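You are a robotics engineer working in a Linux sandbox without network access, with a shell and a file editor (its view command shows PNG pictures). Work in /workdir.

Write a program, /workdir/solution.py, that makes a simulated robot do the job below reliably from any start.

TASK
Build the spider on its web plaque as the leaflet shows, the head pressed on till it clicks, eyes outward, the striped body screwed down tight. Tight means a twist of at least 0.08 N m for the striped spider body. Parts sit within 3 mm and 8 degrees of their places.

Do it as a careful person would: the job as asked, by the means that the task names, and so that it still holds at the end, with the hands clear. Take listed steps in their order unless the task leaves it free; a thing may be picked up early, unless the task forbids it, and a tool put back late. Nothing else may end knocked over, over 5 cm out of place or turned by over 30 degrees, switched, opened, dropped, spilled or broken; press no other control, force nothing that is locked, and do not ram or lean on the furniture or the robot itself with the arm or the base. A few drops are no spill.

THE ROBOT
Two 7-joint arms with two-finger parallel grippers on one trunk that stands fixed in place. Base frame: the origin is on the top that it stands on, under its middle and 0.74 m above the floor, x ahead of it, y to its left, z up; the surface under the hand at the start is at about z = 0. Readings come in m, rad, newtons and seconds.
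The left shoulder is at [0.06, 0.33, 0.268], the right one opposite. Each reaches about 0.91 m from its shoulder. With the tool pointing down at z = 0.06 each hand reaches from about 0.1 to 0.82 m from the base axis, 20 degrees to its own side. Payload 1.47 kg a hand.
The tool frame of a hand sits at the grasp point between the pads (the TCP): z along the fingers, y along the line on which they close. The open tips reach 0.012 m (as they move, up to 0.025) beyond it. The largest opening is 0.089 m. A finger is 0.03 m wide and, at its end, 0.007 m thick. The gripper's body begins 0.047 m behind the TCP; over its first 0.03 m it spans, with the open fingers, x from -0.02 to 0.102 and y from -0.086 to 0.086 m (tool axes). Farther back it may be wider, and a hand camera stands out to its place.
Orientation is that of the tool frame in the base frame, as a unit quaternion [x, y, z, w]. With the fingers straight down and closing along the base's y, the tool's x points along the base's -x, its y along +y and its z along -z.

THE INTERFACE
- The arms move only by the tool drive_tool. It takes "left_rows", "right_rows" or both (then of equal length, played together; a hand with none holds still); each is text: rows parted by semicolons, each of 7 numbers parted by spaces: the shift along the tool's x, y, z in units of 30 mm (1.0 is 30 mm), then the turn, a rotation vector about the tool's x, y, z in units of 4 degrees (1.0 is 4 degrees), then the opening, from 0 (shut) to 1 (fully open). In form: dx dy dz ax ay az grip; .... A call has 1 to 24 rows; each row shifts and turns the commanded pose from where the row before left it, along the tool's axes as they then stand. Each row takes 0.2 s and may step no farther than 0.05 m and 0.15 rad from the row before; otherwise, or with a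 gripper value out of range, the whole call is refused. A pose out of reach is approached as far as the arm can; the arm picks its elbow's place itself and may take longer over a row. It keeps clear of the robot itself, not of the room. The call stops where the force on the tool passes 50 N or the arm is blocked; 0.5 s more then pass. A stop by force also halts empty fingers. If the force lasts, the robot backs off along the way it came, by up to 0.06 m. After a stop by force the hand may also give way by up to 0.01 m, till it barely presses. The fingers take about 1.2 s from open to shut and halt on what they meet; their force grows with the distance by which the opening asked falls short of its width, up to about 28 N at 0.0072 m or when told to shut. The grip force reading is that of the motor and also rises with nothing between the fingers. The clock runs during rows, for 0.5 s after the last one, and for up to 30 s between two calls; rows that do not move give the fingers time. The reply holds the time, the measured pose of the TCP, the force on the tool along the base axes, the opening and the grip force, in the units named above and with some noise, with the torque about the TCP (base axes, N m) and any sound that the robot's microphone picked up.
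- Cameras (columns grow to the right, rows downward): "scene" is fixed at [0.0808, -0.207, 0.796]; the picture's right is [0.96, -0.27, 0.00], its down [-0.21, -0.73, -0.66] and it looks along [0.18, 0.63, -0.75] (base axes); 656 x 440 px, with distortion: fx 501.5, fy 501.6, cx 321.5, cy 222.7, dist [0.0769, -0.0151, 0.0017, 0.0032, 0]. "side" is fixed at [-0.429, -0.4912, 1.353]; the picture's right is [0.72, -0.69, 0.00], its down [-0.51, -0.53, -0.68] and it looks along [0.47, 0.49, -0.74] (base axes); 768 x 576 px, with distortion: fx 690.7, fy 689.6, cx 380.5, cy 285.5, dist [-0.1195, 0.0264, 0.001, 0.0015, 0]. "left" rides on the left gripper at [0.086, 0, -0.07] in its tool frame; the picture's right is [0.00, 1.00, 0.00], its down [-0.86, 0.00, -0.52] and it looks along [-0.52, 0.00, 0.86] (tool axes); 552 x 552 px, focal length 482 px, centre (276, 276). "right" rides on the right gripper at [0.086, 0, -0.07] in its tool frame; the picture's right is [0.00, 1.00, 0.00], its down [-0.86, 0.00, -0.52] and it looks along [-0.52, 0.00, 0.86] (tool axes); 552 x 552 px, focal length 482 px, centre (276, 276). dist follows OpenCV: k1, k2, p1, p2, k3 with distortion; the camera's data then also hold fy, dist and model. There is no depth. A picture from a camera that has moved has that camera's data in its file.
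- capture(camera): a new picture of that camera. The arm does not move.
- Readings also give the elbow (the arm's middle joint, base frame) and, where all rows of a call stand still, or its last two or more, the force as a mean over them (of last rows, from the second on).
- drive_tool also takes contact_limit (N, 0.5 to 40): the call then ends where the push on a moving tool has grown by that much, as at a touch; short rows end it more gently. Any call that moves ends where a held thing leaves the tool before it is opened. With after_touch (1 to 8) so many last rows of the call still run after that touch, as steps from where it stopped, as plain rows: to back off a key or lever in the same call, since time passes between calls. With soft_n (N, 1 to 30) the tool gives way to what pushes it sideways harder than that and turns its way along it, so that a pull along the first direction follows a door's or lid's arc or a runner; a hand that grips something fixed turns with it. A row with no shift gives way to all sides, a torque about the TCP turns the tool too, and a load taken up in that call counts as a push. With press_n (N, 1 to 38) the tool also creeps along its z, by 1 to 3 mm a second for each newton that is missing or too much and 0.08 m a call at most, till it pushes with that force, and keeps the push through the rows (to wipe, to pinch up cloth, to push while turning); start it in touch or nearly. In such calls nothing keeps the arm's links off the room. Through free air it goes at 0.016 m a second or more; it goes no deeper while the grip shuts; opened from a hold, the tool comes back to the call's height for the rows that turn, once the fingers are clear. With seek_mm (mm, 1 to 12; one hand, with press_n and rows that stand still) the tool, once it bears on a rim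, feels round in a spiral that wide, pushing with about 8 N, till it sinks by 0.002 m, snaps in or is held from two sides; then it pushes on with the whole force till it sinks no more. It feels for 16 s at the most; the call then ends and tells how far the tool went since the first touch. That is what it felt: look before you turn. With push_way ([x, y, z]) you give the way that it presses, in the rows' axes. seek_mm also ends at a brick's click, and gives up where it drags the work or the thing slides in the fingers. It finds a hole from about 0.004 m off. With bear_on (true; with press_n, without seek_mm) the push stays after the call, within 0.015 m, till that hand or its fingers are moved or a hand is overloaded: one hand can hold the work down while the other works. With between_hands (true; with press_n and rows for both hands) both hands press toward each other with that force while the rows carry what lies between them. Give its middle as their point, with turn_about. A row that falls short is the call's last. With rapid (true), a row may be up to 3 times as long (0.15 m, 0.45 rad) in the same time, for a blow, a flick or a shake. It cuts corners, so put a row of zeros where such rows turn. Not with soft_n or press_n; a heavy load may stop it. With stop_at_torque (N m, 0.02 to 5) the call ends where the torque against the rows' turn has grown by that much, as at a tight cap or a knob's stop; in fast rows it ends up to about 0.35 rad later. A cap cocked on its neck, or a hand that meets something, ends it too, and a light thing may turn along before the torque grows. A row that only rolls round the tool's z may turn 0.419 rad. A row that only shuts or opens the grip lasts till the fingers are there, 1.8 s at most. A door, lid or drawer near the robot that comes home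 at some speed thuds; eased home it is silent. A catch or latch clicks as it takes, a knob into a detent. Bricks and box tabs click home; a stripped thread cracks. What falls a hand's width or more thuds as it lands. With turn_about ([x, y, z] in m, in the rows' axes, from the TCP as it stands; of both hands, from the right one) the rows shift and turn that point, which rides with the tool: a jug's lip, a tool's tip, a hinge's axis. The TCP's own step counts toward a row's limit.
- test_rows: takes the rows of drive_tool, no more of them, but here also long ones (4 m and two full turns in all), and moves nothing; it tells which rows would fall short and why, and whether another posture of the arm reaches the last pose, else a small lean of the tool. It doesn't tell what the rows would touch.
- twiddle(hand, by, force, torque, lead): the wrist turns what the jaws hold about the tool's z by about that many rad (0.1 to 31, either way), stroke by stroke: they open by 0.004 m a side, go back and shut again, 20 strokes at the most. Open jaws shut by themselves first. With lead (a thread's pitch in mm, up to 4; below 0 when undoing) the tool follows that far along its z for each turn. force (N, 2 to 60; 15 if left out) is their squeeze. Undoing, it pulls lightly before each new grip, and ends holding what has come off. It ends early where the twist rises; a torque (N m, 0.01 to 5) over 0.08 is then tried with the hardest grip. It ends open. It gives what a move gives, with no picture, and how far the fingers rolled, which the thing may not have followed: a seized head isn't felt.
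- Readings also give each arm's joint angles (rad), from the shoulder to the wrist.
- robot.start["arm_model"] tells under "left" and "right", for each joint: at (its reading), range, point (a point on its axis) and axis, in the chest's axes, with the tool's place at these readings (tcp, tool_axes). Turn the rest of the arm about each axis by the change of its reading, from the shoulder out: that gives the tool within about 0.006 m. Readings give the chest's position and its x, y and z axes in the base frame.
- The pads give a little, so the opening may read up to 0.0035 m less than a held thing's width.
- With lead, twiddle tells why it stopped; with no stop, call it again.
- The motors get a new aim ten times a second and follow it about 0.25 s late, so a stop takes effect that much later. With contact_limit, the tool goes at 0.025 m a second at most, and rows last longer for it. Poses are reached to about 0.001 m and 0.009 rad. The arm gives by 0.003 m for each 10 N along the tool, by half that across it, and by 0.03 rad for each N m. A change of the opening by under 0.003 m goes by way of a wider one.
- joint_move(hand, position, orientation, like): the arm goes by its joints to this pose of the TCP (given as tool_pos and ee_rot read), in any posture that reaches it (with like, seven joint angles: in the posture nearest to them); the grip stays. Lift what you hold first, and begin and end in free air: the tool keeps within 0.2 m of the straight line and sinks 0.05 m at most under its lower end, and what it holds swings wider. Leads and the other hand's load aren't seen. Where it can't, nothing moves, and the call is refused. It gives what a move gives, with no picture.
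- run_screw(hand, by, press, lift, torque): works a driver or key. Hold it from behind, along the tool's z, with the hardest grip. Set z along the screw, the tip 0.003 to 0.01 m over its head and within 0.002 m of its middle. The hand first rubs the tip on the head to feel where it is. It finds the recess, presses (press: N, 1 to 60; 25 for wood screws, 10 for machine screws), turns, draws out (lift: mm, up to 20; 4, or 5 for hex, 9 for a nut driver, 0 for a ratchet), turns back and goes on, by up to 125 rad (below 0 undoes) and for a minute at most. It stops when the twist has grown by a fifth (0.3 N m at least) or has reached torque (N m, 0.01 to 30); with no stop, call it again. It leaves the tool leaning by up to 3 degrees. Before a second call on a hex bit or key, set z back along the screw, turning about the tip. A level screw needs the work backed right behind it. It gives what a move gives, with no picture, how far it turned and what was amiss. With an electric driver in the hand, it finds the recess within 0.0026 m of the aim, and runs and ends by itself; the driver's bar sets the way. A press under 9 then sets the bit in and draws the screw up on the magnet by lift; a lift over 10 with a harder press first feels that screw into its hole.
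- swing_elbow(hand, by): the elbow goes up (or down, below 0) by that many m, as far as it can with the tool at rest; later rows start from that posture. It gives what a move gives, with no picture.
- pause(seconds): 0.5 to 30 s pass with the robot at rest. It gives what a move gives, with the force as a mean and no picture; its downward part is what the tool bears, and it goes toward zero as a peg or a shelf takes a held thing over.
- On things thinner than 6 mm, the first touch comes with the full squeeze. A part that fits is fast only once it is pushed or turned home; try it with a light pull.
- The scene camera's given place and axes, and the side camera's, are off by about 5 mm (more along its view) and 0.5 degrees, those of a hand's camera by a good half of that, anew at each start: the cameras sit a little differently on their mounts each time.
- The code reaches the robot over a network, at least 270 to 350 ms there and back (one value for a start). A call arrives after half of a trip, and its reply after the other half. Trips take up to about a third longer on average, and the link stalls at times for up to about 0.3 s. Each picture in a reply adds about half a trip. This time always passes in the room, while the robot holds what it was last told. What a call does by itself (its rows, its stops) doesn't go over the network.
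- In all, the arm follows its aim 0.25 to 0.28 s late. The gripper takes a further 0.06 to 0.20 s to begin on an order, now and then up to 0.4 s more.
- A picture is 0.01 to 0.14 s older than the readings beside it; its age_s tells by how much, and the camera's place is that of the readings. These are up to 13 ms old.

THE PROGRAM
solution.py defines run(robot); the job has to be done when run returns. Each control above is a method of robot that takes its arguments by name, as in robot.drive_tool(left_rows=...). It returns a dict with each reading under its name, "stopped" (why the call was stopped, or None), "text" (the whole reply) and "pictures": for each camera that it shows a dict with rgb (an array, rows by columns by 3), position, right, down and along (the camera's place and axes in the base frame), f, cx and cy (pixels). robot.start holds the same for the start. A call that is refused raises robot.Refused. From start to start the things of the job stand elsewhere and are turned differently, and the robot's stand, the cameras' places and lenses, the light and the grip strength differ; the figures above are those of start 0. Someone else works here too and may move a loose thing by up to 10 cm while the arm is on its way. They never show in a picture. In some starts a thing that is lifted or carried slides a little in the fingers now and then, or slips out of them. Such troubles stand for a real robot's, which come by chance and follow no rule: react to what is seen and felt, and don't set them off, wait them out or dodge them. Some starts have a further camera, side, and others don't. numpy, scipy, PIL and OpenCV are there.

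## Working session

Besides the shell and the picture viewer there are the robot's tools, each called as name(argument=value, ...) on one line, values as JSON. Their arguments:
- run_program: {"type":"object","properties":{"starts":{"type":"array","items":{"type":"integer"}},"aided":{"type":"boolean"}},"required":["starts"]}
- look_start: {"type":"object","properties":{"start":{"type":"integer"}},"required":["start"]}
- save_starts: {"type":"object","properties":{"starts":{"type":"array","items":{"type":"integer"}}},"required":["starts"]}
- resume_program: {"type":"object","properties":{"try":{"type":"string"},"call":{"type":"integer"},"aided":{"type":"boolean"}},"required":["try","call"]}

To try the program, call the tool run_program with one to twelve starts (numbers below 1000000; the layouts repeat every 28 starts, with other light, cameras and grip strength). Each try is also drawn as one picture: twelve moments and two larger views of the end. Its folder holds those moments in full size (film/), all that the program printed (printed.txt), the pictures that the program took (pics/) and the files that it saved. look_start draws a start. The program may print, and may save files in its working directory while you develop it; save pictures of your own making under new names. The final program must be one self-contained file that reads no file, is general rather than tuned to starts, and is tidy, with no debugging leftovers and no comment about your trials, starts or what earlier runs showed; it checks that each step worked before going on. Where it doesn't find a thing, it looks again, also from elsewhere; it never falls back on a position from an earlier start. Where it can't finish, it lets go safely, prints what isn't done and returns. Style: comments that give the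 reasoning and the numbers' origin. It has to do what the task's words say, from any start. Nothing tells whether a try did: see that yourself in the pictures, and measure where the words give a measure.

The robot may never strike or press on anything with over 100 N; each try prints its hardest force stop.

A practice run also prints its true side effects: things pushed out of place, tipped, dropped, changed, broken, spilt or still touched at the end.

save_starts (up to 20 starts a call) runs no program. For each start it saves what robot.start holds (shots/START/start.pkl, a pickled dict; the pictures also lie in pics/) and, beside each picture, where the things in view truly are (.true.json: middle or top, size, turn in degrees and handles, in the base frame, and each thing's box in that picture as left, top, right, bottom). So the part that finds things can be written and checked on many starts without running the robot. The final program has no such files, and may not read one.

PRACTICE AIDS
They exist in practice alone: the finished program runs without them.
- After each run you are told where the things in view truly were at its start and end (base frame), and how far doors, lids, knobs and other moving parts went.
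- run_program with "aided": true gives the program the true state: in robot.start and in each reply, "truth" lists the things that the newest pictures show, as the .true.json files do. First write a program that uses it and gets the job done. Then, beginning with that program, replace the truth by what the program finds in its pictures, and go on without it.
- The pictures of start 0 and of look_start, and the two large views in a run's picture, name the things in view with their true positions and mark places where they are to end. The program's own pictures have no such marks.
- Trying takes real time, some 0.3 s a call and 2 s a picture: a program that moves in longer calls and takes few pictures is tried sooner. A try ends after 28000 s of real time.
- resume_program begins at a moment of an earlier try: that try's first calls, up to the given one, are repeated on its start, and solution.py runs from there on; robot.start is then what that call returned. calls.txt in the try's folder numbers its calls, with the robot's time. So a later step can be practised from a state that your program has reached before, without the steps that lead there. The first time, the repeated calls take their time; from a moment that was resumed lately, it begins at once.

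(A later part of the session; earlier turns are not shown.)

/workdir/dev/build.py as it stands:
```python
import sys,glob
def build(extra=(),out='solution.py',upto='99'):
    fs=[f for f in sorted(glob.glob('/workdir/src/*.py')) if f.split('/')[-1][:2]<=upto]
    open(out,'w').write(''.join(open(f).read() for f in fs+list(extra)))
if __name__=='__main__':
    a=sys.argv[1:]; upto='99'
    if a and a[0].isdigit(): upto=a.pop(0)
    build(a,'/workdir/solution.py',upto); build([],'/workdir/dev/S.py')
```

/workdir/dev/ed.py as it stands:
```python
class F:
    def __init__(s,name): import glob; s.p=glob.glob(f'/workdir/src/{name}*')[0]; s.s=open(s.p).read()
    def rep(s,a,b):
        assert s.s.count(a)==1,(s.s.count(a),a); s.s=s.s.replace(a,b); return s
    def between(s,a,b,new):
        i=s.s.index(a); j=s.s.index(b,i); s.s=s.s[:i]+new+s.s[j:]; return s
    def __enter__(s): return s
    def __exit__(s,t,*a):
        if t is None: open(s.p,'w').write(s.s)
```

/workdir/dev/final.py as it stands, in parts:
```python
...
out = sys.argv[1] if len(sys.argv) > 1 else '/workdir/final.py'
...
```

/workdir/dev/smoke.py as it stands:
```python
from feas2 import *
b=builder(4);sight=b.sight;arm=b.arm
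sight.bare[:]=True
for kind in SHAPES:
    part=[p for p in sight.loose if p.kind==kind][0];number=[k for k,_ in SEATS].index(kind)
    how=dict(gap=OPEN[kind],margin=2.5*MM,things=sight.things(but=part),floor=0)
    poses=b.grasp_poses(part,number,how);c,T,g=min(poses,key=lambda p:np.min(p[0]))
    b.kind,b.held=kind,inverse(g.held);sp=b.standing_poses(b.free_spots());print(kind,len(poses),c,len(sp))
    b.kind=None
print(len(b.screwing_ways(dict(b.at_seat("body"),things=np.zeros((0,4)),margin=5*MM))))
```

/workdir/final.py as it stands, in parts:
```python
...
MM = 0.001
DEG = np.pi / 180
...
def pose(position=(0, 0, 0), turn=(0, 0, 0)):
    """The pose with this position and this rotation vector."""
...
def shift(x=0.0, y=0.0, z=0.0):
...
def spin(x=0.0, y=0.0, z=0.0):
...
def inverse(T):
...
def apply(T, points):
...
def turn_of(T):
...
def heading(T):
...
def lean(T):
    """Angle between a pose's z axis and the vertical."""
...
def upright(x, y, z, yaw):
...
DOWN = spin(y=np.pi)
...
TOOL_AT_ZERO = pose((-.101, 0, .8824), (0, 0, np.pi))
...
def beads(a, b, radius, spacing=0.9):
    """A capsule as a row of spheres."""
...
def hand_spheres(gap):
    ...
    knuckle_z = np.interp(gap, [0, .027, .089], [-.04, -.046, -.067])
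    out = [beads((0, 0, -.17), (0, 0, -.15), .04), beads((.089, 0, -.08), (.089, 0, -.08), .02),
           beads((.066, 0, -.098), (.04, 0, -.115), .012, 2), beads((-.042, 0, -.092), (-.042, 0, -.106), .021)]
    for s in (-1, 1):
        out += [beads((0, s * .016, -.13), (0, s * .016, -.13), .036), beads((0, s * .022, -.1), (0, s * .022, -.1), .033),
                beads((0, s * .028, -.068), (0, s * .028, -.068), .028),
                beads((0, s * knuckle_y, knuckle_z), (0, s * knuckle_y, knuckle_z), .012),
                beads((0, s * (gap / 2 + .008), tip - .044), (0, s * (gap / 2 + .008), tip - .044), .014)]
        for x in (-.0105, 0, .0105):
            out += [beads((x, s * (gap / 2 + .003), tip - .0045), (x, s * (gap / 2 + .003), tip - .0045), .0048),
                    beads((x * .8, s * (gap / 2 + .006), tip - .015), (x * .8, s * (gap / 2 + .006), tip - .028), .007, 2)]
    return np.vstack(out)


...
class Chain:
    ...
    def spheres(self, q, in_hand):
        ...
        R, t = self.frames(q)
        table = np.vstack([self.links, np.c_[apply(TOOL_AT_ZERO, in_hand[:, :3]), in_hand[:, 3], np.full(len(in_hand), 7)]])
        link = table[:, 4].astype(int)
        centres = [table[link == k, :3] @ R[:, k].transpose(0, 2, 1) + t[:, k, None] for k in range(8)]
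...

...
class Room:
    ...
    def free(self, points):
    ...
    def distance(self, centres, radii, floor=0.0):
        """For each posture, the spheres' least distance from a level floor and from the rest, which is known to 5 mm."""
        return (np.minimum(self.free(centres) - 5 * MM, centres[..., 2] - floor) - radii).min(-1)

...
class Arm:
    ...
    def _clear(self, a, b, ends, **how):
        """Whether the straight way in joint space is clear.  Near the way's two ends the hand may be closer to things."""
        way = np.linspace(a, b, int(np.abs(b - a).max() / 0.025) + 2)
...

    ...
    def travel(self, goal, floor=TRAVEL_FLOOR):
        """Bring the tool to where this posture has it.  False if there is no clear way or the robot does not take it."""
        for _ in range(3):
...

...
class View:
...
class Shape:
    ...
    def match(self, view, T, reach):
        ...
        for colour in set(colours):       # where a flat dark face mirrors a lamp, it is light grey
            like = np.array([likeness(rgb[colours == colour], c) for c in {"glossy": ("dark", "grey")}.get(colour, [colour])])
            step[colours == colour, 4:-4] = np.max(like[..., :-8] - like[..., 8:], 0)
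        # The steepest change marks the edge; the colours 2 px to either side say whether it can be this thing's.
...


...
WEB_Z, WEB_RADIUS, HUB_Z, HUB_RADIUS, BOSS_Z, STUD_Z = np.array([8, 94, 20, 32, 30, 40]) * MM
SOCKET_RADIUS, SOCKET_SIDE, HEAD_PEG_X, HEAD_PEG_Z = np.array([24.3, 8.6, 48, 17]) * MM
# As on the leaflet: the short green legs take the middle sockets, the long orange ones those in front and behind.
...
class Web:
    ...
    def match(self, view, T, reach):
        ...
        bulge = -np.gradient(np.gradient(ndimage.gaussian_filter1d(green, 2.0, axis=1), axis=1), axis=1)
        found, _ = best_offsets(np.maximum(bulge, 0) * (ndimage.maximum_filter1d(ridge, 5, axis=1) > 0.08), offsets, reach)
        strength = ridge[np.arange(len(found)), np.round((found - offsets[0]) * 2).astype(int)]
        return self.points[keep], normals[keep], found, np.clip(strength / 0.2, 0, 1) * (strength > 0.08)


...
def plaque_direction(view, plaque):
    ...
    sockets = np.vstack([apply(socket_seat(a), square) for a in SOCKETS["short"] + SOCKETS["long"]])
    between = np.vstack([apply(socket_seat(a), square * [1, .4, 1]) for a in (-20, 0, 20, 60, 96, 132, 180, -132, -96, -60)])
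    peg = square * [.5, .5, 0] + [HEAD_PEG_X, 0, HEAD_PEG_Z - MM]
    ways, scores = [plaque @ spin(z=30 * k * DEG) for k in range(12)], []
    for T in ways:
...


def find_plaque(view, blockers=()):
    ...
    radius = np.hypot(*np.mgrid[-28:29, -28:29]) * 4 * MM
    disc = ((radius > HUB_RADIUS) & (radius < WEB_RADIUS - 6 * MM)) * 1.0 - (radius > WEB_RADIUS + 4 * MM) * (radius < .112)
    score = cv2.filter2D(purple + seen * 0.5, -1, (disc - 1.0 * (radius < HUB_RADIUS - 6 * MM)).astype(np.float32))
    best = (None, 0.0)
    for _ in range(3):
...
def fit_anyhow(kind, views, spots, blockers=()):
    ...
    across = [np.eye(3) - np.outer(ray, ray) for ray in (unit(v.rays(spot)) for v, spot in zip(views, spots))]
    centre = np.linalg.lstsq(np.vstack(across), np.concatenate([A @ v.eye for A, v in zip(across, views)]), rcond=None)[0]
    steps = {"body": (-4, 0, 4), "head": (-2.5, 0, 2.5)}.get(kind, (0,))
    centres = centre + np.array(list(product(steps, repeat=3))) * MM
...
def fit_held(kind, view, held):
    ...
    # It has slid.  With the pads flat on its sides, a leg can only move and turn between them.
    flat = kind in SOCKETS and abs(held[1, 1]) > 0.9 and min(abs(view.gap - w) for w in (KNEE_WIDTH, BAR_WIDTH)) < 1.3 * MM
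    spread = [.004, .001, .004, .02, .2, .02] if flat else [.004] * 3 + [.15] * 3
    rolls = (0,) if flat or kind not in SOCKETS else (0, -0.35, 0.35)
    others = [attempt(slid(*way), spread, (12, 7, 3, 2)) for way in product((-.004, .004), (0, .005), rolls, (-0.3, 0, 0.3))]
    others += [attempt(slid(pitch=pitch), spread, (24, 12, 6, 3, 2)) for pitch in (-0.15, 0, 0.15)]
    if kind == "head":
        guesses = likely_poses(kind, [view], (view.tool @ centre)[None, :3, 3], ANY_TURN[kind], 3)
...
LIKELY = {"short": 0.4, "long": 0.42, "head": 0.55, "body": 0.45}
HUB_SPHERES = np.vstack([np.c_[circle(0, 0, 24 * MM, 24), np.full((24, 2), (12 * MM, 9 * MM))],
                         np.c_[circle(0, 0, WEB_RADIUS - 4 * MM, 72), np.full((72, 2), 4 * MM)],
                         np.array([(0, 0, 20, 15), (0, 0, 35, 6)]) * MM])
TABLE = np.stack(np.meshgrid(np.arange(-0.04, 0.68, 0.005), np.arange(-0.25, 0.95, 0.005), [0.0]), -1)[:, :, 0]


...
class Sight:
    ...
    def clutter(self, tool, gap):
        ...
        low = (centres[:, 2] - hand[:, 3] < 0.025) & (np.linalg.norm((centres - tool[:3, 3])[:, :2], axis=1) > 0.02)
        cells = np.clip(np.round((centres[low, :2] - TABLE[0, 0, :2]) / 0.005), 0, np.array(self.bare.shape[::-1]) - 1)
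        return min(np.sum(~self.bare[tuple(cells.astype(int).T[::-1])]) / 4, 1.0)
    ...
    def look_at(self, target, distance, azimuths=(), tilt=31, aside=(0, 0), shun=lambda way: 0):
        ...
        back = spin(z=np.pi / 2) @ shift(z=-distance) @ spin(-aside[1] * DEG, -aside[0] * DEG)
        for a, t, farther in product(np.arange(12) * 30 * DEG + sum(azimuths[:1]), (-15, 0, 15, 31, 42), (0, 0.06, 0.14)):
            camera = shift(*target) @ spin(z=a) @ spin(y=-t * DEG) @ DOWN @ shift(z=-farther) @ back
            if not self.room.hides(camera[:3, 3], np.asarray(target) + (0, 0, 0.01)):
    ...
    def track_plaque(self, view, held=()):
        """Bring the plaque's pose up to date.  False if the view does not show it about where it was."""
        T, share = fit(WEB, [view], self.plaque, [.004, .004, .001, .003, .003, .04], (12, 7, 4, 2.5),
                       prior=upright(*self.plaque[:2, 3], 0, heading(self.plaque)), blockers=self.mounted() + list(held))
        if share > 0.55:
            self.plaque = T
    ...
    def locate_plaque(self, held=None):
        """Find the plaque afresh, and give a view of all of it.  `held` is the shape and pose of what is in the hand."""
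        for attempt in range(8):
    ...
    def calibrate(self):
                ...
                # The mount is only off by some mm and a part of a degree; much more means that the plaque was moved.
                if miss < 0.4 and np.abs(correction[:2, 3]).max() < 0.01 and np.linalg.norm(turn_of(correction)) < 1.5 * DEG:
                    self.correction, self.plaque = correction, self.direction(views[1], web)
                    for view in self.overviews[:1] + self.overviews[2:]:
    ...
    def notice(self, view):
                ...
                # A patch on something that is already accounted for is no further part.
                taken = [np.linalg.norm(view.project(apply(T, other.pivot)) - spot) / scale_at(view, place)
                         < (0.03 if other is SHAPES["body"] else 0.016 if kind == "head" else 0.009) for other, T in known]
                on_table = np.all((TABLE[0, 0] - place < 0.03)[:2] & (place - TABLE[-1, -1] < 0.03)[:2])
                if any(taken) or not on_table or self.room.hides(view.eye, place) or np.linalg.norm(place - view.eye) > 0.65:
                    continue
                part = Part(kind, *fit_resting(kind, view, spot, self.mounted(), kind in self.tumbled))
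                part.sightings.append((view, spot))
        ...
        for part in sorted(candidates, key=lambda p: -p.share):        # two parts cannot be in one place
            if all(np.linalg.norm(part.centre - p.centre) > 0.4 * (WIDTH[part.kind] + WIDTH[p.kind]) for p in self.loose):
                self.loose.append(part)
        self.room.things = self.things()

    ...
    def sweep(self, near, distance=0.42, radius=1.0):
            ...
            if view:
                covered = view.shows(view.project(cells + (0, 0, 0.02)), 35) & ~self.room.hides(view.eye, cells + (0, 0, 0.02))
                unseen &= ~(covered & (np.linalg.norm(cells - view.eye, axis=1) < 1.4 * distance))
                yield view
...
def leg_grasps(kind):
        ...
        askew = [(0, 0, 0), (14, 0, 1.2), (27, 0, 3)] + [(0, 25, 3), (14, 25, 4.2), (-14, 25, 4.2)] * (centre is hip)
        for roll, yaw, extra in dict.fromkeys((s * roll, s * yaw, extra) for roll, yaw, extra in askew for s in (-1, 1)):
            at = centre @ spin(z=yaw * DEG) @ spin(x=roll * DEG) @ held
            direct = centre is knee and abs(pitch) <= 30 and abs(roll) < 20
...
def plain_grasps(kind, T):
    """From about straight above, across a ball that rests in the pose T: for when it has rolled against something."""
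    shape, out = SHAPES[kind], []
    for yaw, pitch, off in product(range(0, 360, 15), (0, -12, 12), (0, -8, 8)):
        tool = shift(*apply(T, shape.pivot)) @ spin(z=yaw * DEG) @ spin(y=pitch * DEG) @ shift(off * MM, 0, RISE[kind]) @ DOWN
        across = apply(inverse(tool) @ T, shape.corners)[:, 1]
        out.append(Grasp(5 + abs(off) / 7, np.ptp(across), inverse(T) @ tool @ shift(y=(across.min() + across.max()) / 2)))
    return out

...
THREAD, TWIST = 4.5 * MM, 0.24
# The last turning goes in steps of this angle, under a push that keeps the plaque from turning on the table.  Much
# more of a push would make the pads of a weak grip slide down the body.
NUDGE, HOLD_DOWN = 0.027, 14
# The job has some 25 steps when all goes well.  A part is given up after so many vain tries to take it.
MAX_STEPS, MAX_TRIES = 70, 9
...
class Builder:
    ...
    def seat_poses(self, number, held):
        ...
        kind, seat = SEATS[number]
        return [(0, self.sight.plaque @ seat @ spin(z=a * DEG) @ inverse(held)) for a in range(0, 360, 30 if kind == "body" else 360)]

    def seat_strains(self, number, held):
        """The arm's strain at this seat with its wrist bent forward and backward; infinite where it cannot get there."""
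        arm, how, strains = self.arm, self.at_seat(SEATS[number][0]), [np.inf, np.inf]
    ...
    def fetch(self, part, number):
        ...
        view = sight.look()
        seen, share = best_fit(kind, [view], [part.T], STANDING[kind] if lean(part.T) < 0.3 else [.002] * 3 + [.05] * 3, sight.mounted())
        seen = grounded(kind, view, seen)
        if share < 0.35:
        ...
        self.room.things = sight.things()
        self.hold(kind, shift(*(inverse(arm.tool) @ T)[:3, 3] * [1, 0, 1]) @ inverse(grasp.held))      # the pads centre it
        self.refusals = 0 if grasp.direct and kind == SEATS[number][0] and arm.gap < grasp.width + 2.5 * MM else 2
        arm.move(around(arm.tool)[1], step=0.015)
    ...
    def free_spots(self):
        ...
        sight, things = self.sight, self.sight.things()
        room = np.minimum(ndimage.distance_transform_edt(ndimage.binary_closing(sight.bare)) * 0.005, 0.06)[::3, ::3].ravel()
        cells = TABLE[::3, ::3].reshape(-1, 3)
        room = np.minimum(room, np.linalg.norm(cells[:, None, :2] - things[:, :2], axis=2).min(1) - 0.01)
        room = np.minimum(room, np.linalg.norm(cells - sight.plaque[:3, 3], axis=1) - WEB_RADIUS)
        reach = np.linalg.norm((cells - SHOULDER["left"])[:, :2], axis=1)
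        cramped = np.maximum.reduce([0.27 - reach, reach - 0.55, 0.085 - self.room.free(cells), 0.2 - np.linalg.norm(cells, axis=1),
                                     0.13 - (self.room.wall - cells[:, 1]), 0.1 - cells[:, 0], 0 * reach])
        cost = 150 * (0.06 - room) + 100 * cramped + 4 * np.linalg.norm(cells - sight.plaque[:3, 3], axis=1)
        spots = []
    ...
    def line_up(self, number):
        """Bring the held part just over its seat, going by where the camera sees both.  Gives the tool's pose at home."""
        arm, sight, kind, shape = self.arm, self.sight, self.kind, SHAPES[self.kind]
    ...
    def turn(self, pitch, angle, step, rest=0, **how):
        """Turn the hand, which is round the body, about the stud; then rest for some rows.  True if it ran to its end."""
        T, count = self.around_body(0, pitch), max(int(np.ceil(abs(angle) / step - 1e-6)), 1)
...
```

```bash
cd /workdir/dev && python3 - <<'E'
from ed import F
with F('10') as f:
    f.rep("""        out += [beads((0, s * .016, -.13), (0, s * .016, -.13), .036), beads((0, s * .022, -.1), (0, s * .022, -.1), .033),
                beads((0, s * .028, -.068), (0, s * .028, -.068), .028),
                beads((0, s * knuckle_y, knuckle_z), (0, s * knuckle_y, knuckle_z), .012),
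                beads((0, s * (gap / 2 + .008), tip - .044), (0, s * (gap / 2 + .008), tip - .044), .014)]
        for x in (-.0105, 0, .0105):
            out += [beads((x, s * (gap / 2 + .003), tip - .0045), (x, s * (gap / 2 + .003), tip - .0045), .0048),
                    beads((x * .8, s * (gap / 2 + .006), tip - .015), (x * .8, s * (gap / 2 + .006), tip - .028), .007, 2)]
""", """        pad = s * gap / 2
        out += [(0, s * .016, -.13, .036), (0, s * .022, -.1, .033), (0, s * .028, -.068, .028),
                (0, s * knuckle_y, knuckle_z, .012), (0, pad + s * .008, tip - .044, .014)]
        for x in (-.0105, 0, .0105):
            out += [(x, pad + s * .003, tip - .0045, .0048), (x * .8, pad + s * .006, tip - .015, .007),
                    (x * .8, pad + s * .006, tip - .028, .007)]
""")
    f.rep("beads((.089, 0, -.08), (.089, 0, -.08), .02),", "(.089, 0, -.08, .02),")
    f.rep("""        table = np.vstack([self.links, np.c_[apply(TOOL_AT_ZERO, in_hand[:, :3]), in_hand[:, 3], np.full(len(in_hand), 7)]])
""", """        hand = np.c_[apply(TOOL_AT_ZERO, in_hand[:, :3]), in_hand[:, 3], np.full(len(in_hand), 7)]
        table = np.vstack([self.links, hand])
""")
    f.rep("For each posture, the spheres' least distance from a level floor and from the rest, which is known to 5 mm.",
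          "For each posture, the spheres' least distance from a level floor and from the room (known to 5 mm).")
with F('20') as f:
    f.rep("Near the way's two ends the hand may be closer to things.", "Near its two ends the hand may be closer to things.")
    f.rep("False if there is no clear way or the robot does not take it.", "False if there is no clear way, or the robot refuses.")
with F('30') as f:
    f.rep("""            like = np.array([likeness(rgb[colours == colour], c) for c in {"glossy": ("dark", "grey")}.get(colour, [colour])])
""", """            shades = ("dark", "grey") if colour == "glossy" else (colour,)
            like = np.array([likeness(rgb[colours == colour], shade) for shade in shades])
""")
with F('35') as f:
    f.rep("SOCKET_RADIUS, SOCKET_SIDE, HEAD_PEG_X, HEAD_PEG_Z = np.array([24.3, 8.6, 48, 17]) * MM", "SOCKET_RADIUS, HEAD_PEG_X, HEAD_PEG_Z = np.array([24.3, 48, 17]) * MM")
    f.rep("""        found, _ = best_offsets(np.maximum(bulge, 0) * (ndimage.maximum_filter1d(ridge, 5, axis=1) > 0.08), offsets, reach)
""", """        on_ridge = ndimage.maximum_filter1d(ridge, 5, axis=1) > 0.08
        found, _ = best_offsets(np.maximum(bulge, 0) * on_ridge, offsets, reach)
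""")
with F('40') as f:
    f.rep("""    between = np.vstack([apply(socket_seat(a), square * [1, .4, 1]) for a in (-20, 0, 20, 60, 96, 132, 180, -132, -96, -60)])
""", """    between = np.vstack([apply(socket_seat(a), square * [1, .4, 1])
                         for a in (-20, 0, 20, 60, 96, 132, 180, -132, -96, -60)])
""")
    f.rep("""    disc = ((radius > HUB_RADIUS) & (radius < WEB_RADIUS - 6 * MM)) * 1.0 - (radius > WEB_RADIUS + 4 * MM) * (radius < .112)
""", """    disc = ((radius > HUB_RADIUS) & (radius < WEB_RADIUS - 6 * MM)) * 1.0
    disc -= (radius > WEB_RADIUS + 4 * MM) & (radius < WEB_RADIUS + 18 * MM)
""")
    f.rep("""    centre = np.linalg.lstsq(np.vstack(across), np.concatenate([A @ v.eye for A, v in zip(across, views)]), rcond=None)[0]
""", """    eyes = np.concatenate([A @ view.eye for A, view in zip(across, views)])
    centre = np.linalg.lstsq(np.vstack(across), eyes, rcond=None)[0]
""")
    f.rep("""    flat = kind in SOCKETS and abs(held[1, 1]) > 0.9 and min(abs(view.gap - w) for w in (KNEE_WIDTH, BAR_WIDTH)) < 1.3 * MM
""", """    misfit = min(abs(view.gap - width) for width in (KNEE_WIDTH, BAR_WIDTH))
    flat = kind in SOCKETS and abs(held[1, 1]) > 0.9 and misfit < 1.3 * MM
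""")
    f.rep("""    others = [attempt(slid(*way), spread, (12, 7, 3, 2)) for way in product((-.004, .004), (0, .005), rolls, (-0.3, 0, 0.3))]
""", """    others = [attempt(slid(*way), spread, (12, 7, 3, 2))
              for way in product((-.004, .004), (0, .005), rolls, (-0.3, 0, 0.3))]
""")
with F('50') as f:
    f.rep("""        for a, t, farther in product(np.arange(12) * 30 * DEG + sum(azimuths[:1]), (-15, 0, 15, 31, 42), (0, 0.06, 0.14)):
""", """        all_round = np.arange(12) * 30 * DEG + sum(azimuths[:1])
        for a, t, farther in product(all_round, (-15, 0, 15, 31, 42), (0, 0.06, 0.14)):
""")
    f.rep("""        T, share = fit(WEB, [view], self.plaque, [.004, .004, .001, .003, .003, .04], (12, 7, 4, 2.5),
                       prior=upright(*self.plaque[:2, 3], 0, heading(self.plaque)), blockers=self.mounted() + list(held))
""", """        flat = upright(*self.plaque[:2, 3], 0, heading(self.plaque))
        T, share = fit(WEB, [view], self.plaque, [.004, .004, .001, .003, .003, .04], (12, 7, 4, 2.5),
                       prior=flat, blockers=self.mounted() + list(held))
""")
    f.rep("Find the plaque afresh, and give a view of all of it.  `held` is the shape and pose of what is in the hand.",
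          "Find the plaque afresh, and give a view of all of it.  `held` is the held part's shape and pose.")
    f.rep("""                if miss < 0.4 and np.abs(correction[:2, 3]).max() < 0.01 and np.linalg.norm(turn_of(correction)) < 1.5 * DEG:
""", """                small = np.abs(correction[:2, 3]).max() < 0.01 and np.linalg.norm(turn_of(correction)) < 1.5 * DEG
                if miss < 0.4 and small:
""")
    f.rep("""                taken = [np.linalg.norm(view.project(apply(T, other.pivot)) - spot) / scale_at(view, place)
                         < (0.03 if other is SHAPES["body"] else 0.016 if kind == "head" else 0.009) for other, T in known]
                on_table = np.all((TABLE[0, 0] - place < 0.03)[:2] & (place - TABLE[-1, -1] < 0.03)[:2])
                if any(taken) or not on_table or self.room.hides(view.eye, place) or np.linalg.norm(place - view.eye) > 0.65:
                    continue
""", """                taken = any(np.linalg.norm(view.project(apply(T, other.pivot)) - spot) / scale_at(view, place)
                            < (0.03 if other is SHAPES["body"] else 0.016 if kind == "head" else 0.009)
                            for other, T in known)
                beyond = np.any((TABLE[0, 0] - place > 0.03)[:2] | (place - TABLE[-1, -1] > 0.03)[:2])
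                if taken or beyond or self.room.hides(view.eye, place) or np.linalg.norm(place - view.eye) > 0.65:
                    continue
""")
    f.rep("""            if all(np.linalg.norm(part.centre - p.centre) > 0.4 * (WIDTH[part.kind] + WIDTH[p.kind]) for p in self.loose):
""", """            if all(np.linalg.norm(part.centre - p.centre) > 0.4 * (WIDTH[part.kind] + WIDTH[p.kind])
                   for p in self.loose):
""")
    f.rep("""                covered = view.shows(view.project(cells + (0, 0, 0.02)), 35) & ~self.room.hides(view.eye, cells + (0, 0, 0.02))
""", """                tops = cells + (0, 0, 0.02)
                covered = view.shows(view.project(tops), 35) & ~self.room.hides(view.eye, tops)
""")
with F('60') as f:
    f.rep("""        for roll, yaw, extra in dict.fromkeys((s * roll, s * yaw, extra) for roll, yaw, extra in askew for s in (-1, 1)):
""", """        both_ways = dict.fromkeys((s * roll, s * yaw, extra) for roll, yaw, extra in askew for s in (-1, 1))
        for roll, yaw, extra in both_ways:
""")
    f.rep("""    shape, out = SHAPES[kind], []
    for yaw, pitch, off in product(range(0, 360, 15), (0, -12, 12), (0, -8, 8)):
        tool = shift(*apply(T, shape.pivot)) @ spin(z=yaw * DEG) @ spin(y=pitch * DEG) @ shift(off * MM, 0, RISE[kind]) @ DOWN
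        across = apply(inverse(tool) @ T, shape.corners)[:, 1]
        out.append(Grasp(5 + abs(off) / 7, np.ptp(across), inverse(T) @ tool @ shift(y=(across.min() + across.max()) / 2)))
""", """    middle, out = shift(*apply(T, SHAPES[kind].pivot)), []
    for yaw, pitch, off in product(range(0, 360, 15), (0, -12, 12), (0, -8, 8)):
        at = inverse(T) @ middle @ spin(z=yaw * DEG) @ spin(y=pitch * DEG) @ shift(off * MM, 0, RISE[kind]) @ DOWN
        across = apply(inverse(at), SHAPES[kind].corners)[:, 1]
        out.append(Grasp(5 + abs(off) / 7, np.ptp(across), at @ shift(y=(across.min() + across.max()) / 2)))
""")
with F('70') as f:
    f.rep("""        return [(0, self.sight.plaque @ seat @ spin(z=a * DEG) @ inverse(held)) for a in range(0, 360, 30 if kind == "body" else 360)]
""", """        turns = range(0, 360, 30) if kind == "body" else (0,)
        return [(0, self.sight.plaque @ seat @ spin(z=a * DEG) @ inverse(held)) for a in turns]
""")
    f.rep("The arm's strain at this seat with its wrist bent forward and backward; infinite where it cannot get there.",
          "The arm's strain at this seat with its wrist bent forward and backward; infinite if it is out of reach.")
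    f.rep("""        seen, share = best_fit(kind, [view], [part.T], STANDING[kind] if lean(part.T) < 0.3 else [.002] * 3 + [.05] * 3, sight.mounted())
""", """        spread = STANDING[kind] if lean(part.T) < 0.3 else [.002] * 3 + [.05] * 3
        seen, share = best_fit(kind, [view], [part.T], spread, sight.mounted())
""")
    f.rep("""        self.hold(kind, shift(*(inverse(arm.tool) @ T)[:3, 3] * [1, 0, 1]) @ inverse(grasp.held))      # the pads centre it
""", """        off = (inverse(arm.tool) @ T)[:3, 3] * [1, 0, 1]      # along y, the pads have centred it
        self.hold(kind, shift(*off) @ inverse(grasp.held))
""")
    f.rep("""        room = np.minimum(ndimage.distance_transform_edt(ndimage.binary_closing(sight.bare)) * 0.005, 0.06)[::3, ::3].ravel()
        cells = TABLE[::3, ::3].reshape(-1, 3)
""", """        cells = TABLE[::3, ::3].reshape(-1, 3)
        room = ndimage.distance_transform_edt(ndimage.binary_closing(sight.bare))[::3, ::3].ravel() * CELL
        room = np.minimum(room, 0.06)
""")
    f.rep("""        cramped = np.maximum.reduce([0.27 - reach, reach - 0.55, 0.085 - self.room.free(cells), 0.2 - np.linalg.norm(cells, axis=1),
                                     0.13 - (self.room.wall - cells[:, 1]), 0.1 - cells[:, 0], 0 * reach])
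""", """        cramped = np.maximum.reduce([0.27 - reach, reach - 0.55, 0.2 - np.linalg.norm(cells, axis=1), 0.1 - cells[:, 0],
                                     0.085 - self.room.free(cells), 0.13 - (self.room.wall - cells[:, 1]), 0 * reach])
""")
    f.rep("Bring the held part just over its seat, going by where the camera sees both.  Gives the tool's pose at home.",
          "Bring the held part just over its seat, as the camera sees both.  Gives the tool's pose with it home.")
    f.rep("Turn the hand, which is round the body, about the stud; then rest for some rows.  True if it ran to its end.",
          "Turn the hand, which is round the body, about the stud; then rest for some rows.  False if stopped.")
    f.rep("""# The last turning goes in steps of this angle, under a push that keeps the plaque from turning on the table.  Much
# more of a push would make the pads of a weak grip slide down the body.
NUDGE, HOLD_DOWN = 0.027, 14
""", """# The last turning goes in steps of this angle: as the arm gives 0.03 rad for each N m, a step against the thread's end
# adds 0.5 N m at most.  A push keeps the plaque from turning on the table; much more of it would make the pads of a
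# weak grip slide down the body.
NUDGE, HOLD_DOWN = 0.015, 14
""")
with F('50') as f:
    f.rep("""TABLE = np.stack(np.meshgrid(np.arange(-0.04, 0.68, 0.005), np.arange(-0.25, 0.95, 0.005), [0.0]), -1)[:, :, 0]
""", """# The table top within the left arm's reach, as a grid of cells.
CELL = 5 * MM
TABLE = np.stack(np.meshgrid(np.arange(-0.04, 0.68, CELL), np.arange(-0.25, 0.95, CELL), [0.0]), -1)[:, :, 0]
""")
    f.rep("TABLE[0, 0, :2]) / 0.005)", "TABLE[0, 0, :2]) / CELL)")
    f.rep("HUB_SPHERES = ", "# The plaque's hub, rim and stud, where clearances are worked out.\nHUB_SPHERES = ")
E
cd /workdir && cp dev/S.py /tmp/S_old.py && python3 dev/final.py && python3 dev/build.py && python3 dev/smoke.py && python3 - <<'E'
import sys; sys.path[:0]=['/tmp','/workdir/dev']
import S_old as A, S as B, numpy as np
for g in (0,.02,.06,.089):
    a,b=A.hand_spheres(g),B.hand_spheres(g); print(a.shape,b.shape, np.abs(a-b).max() if a.shape==b.shape else None)
T=A.pose((.3,.2,.01),(.4,1,.2))
print(max(np.abs(x.at-y.at).max()+abs(x.width-y.width) for x,y in zip(A.plain_grasps('head',T),B.plain_grasps('head',T))))
E
```

```text
undefined: set()
2332 lines
short 272 [0.081 4.399] 144
long 111 [2.551 7.986] 144
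head 31 [4.987 9.297] 432
body 678 [0.34  5.074] 144
3
(36, 4) (36, 4) 0.0
(36, 4) (36, 4) 0.0
(36, 4) (36, 4) 0.0
(36, 4) (36, 4) 0.0
2.2898349882893854e-16
```

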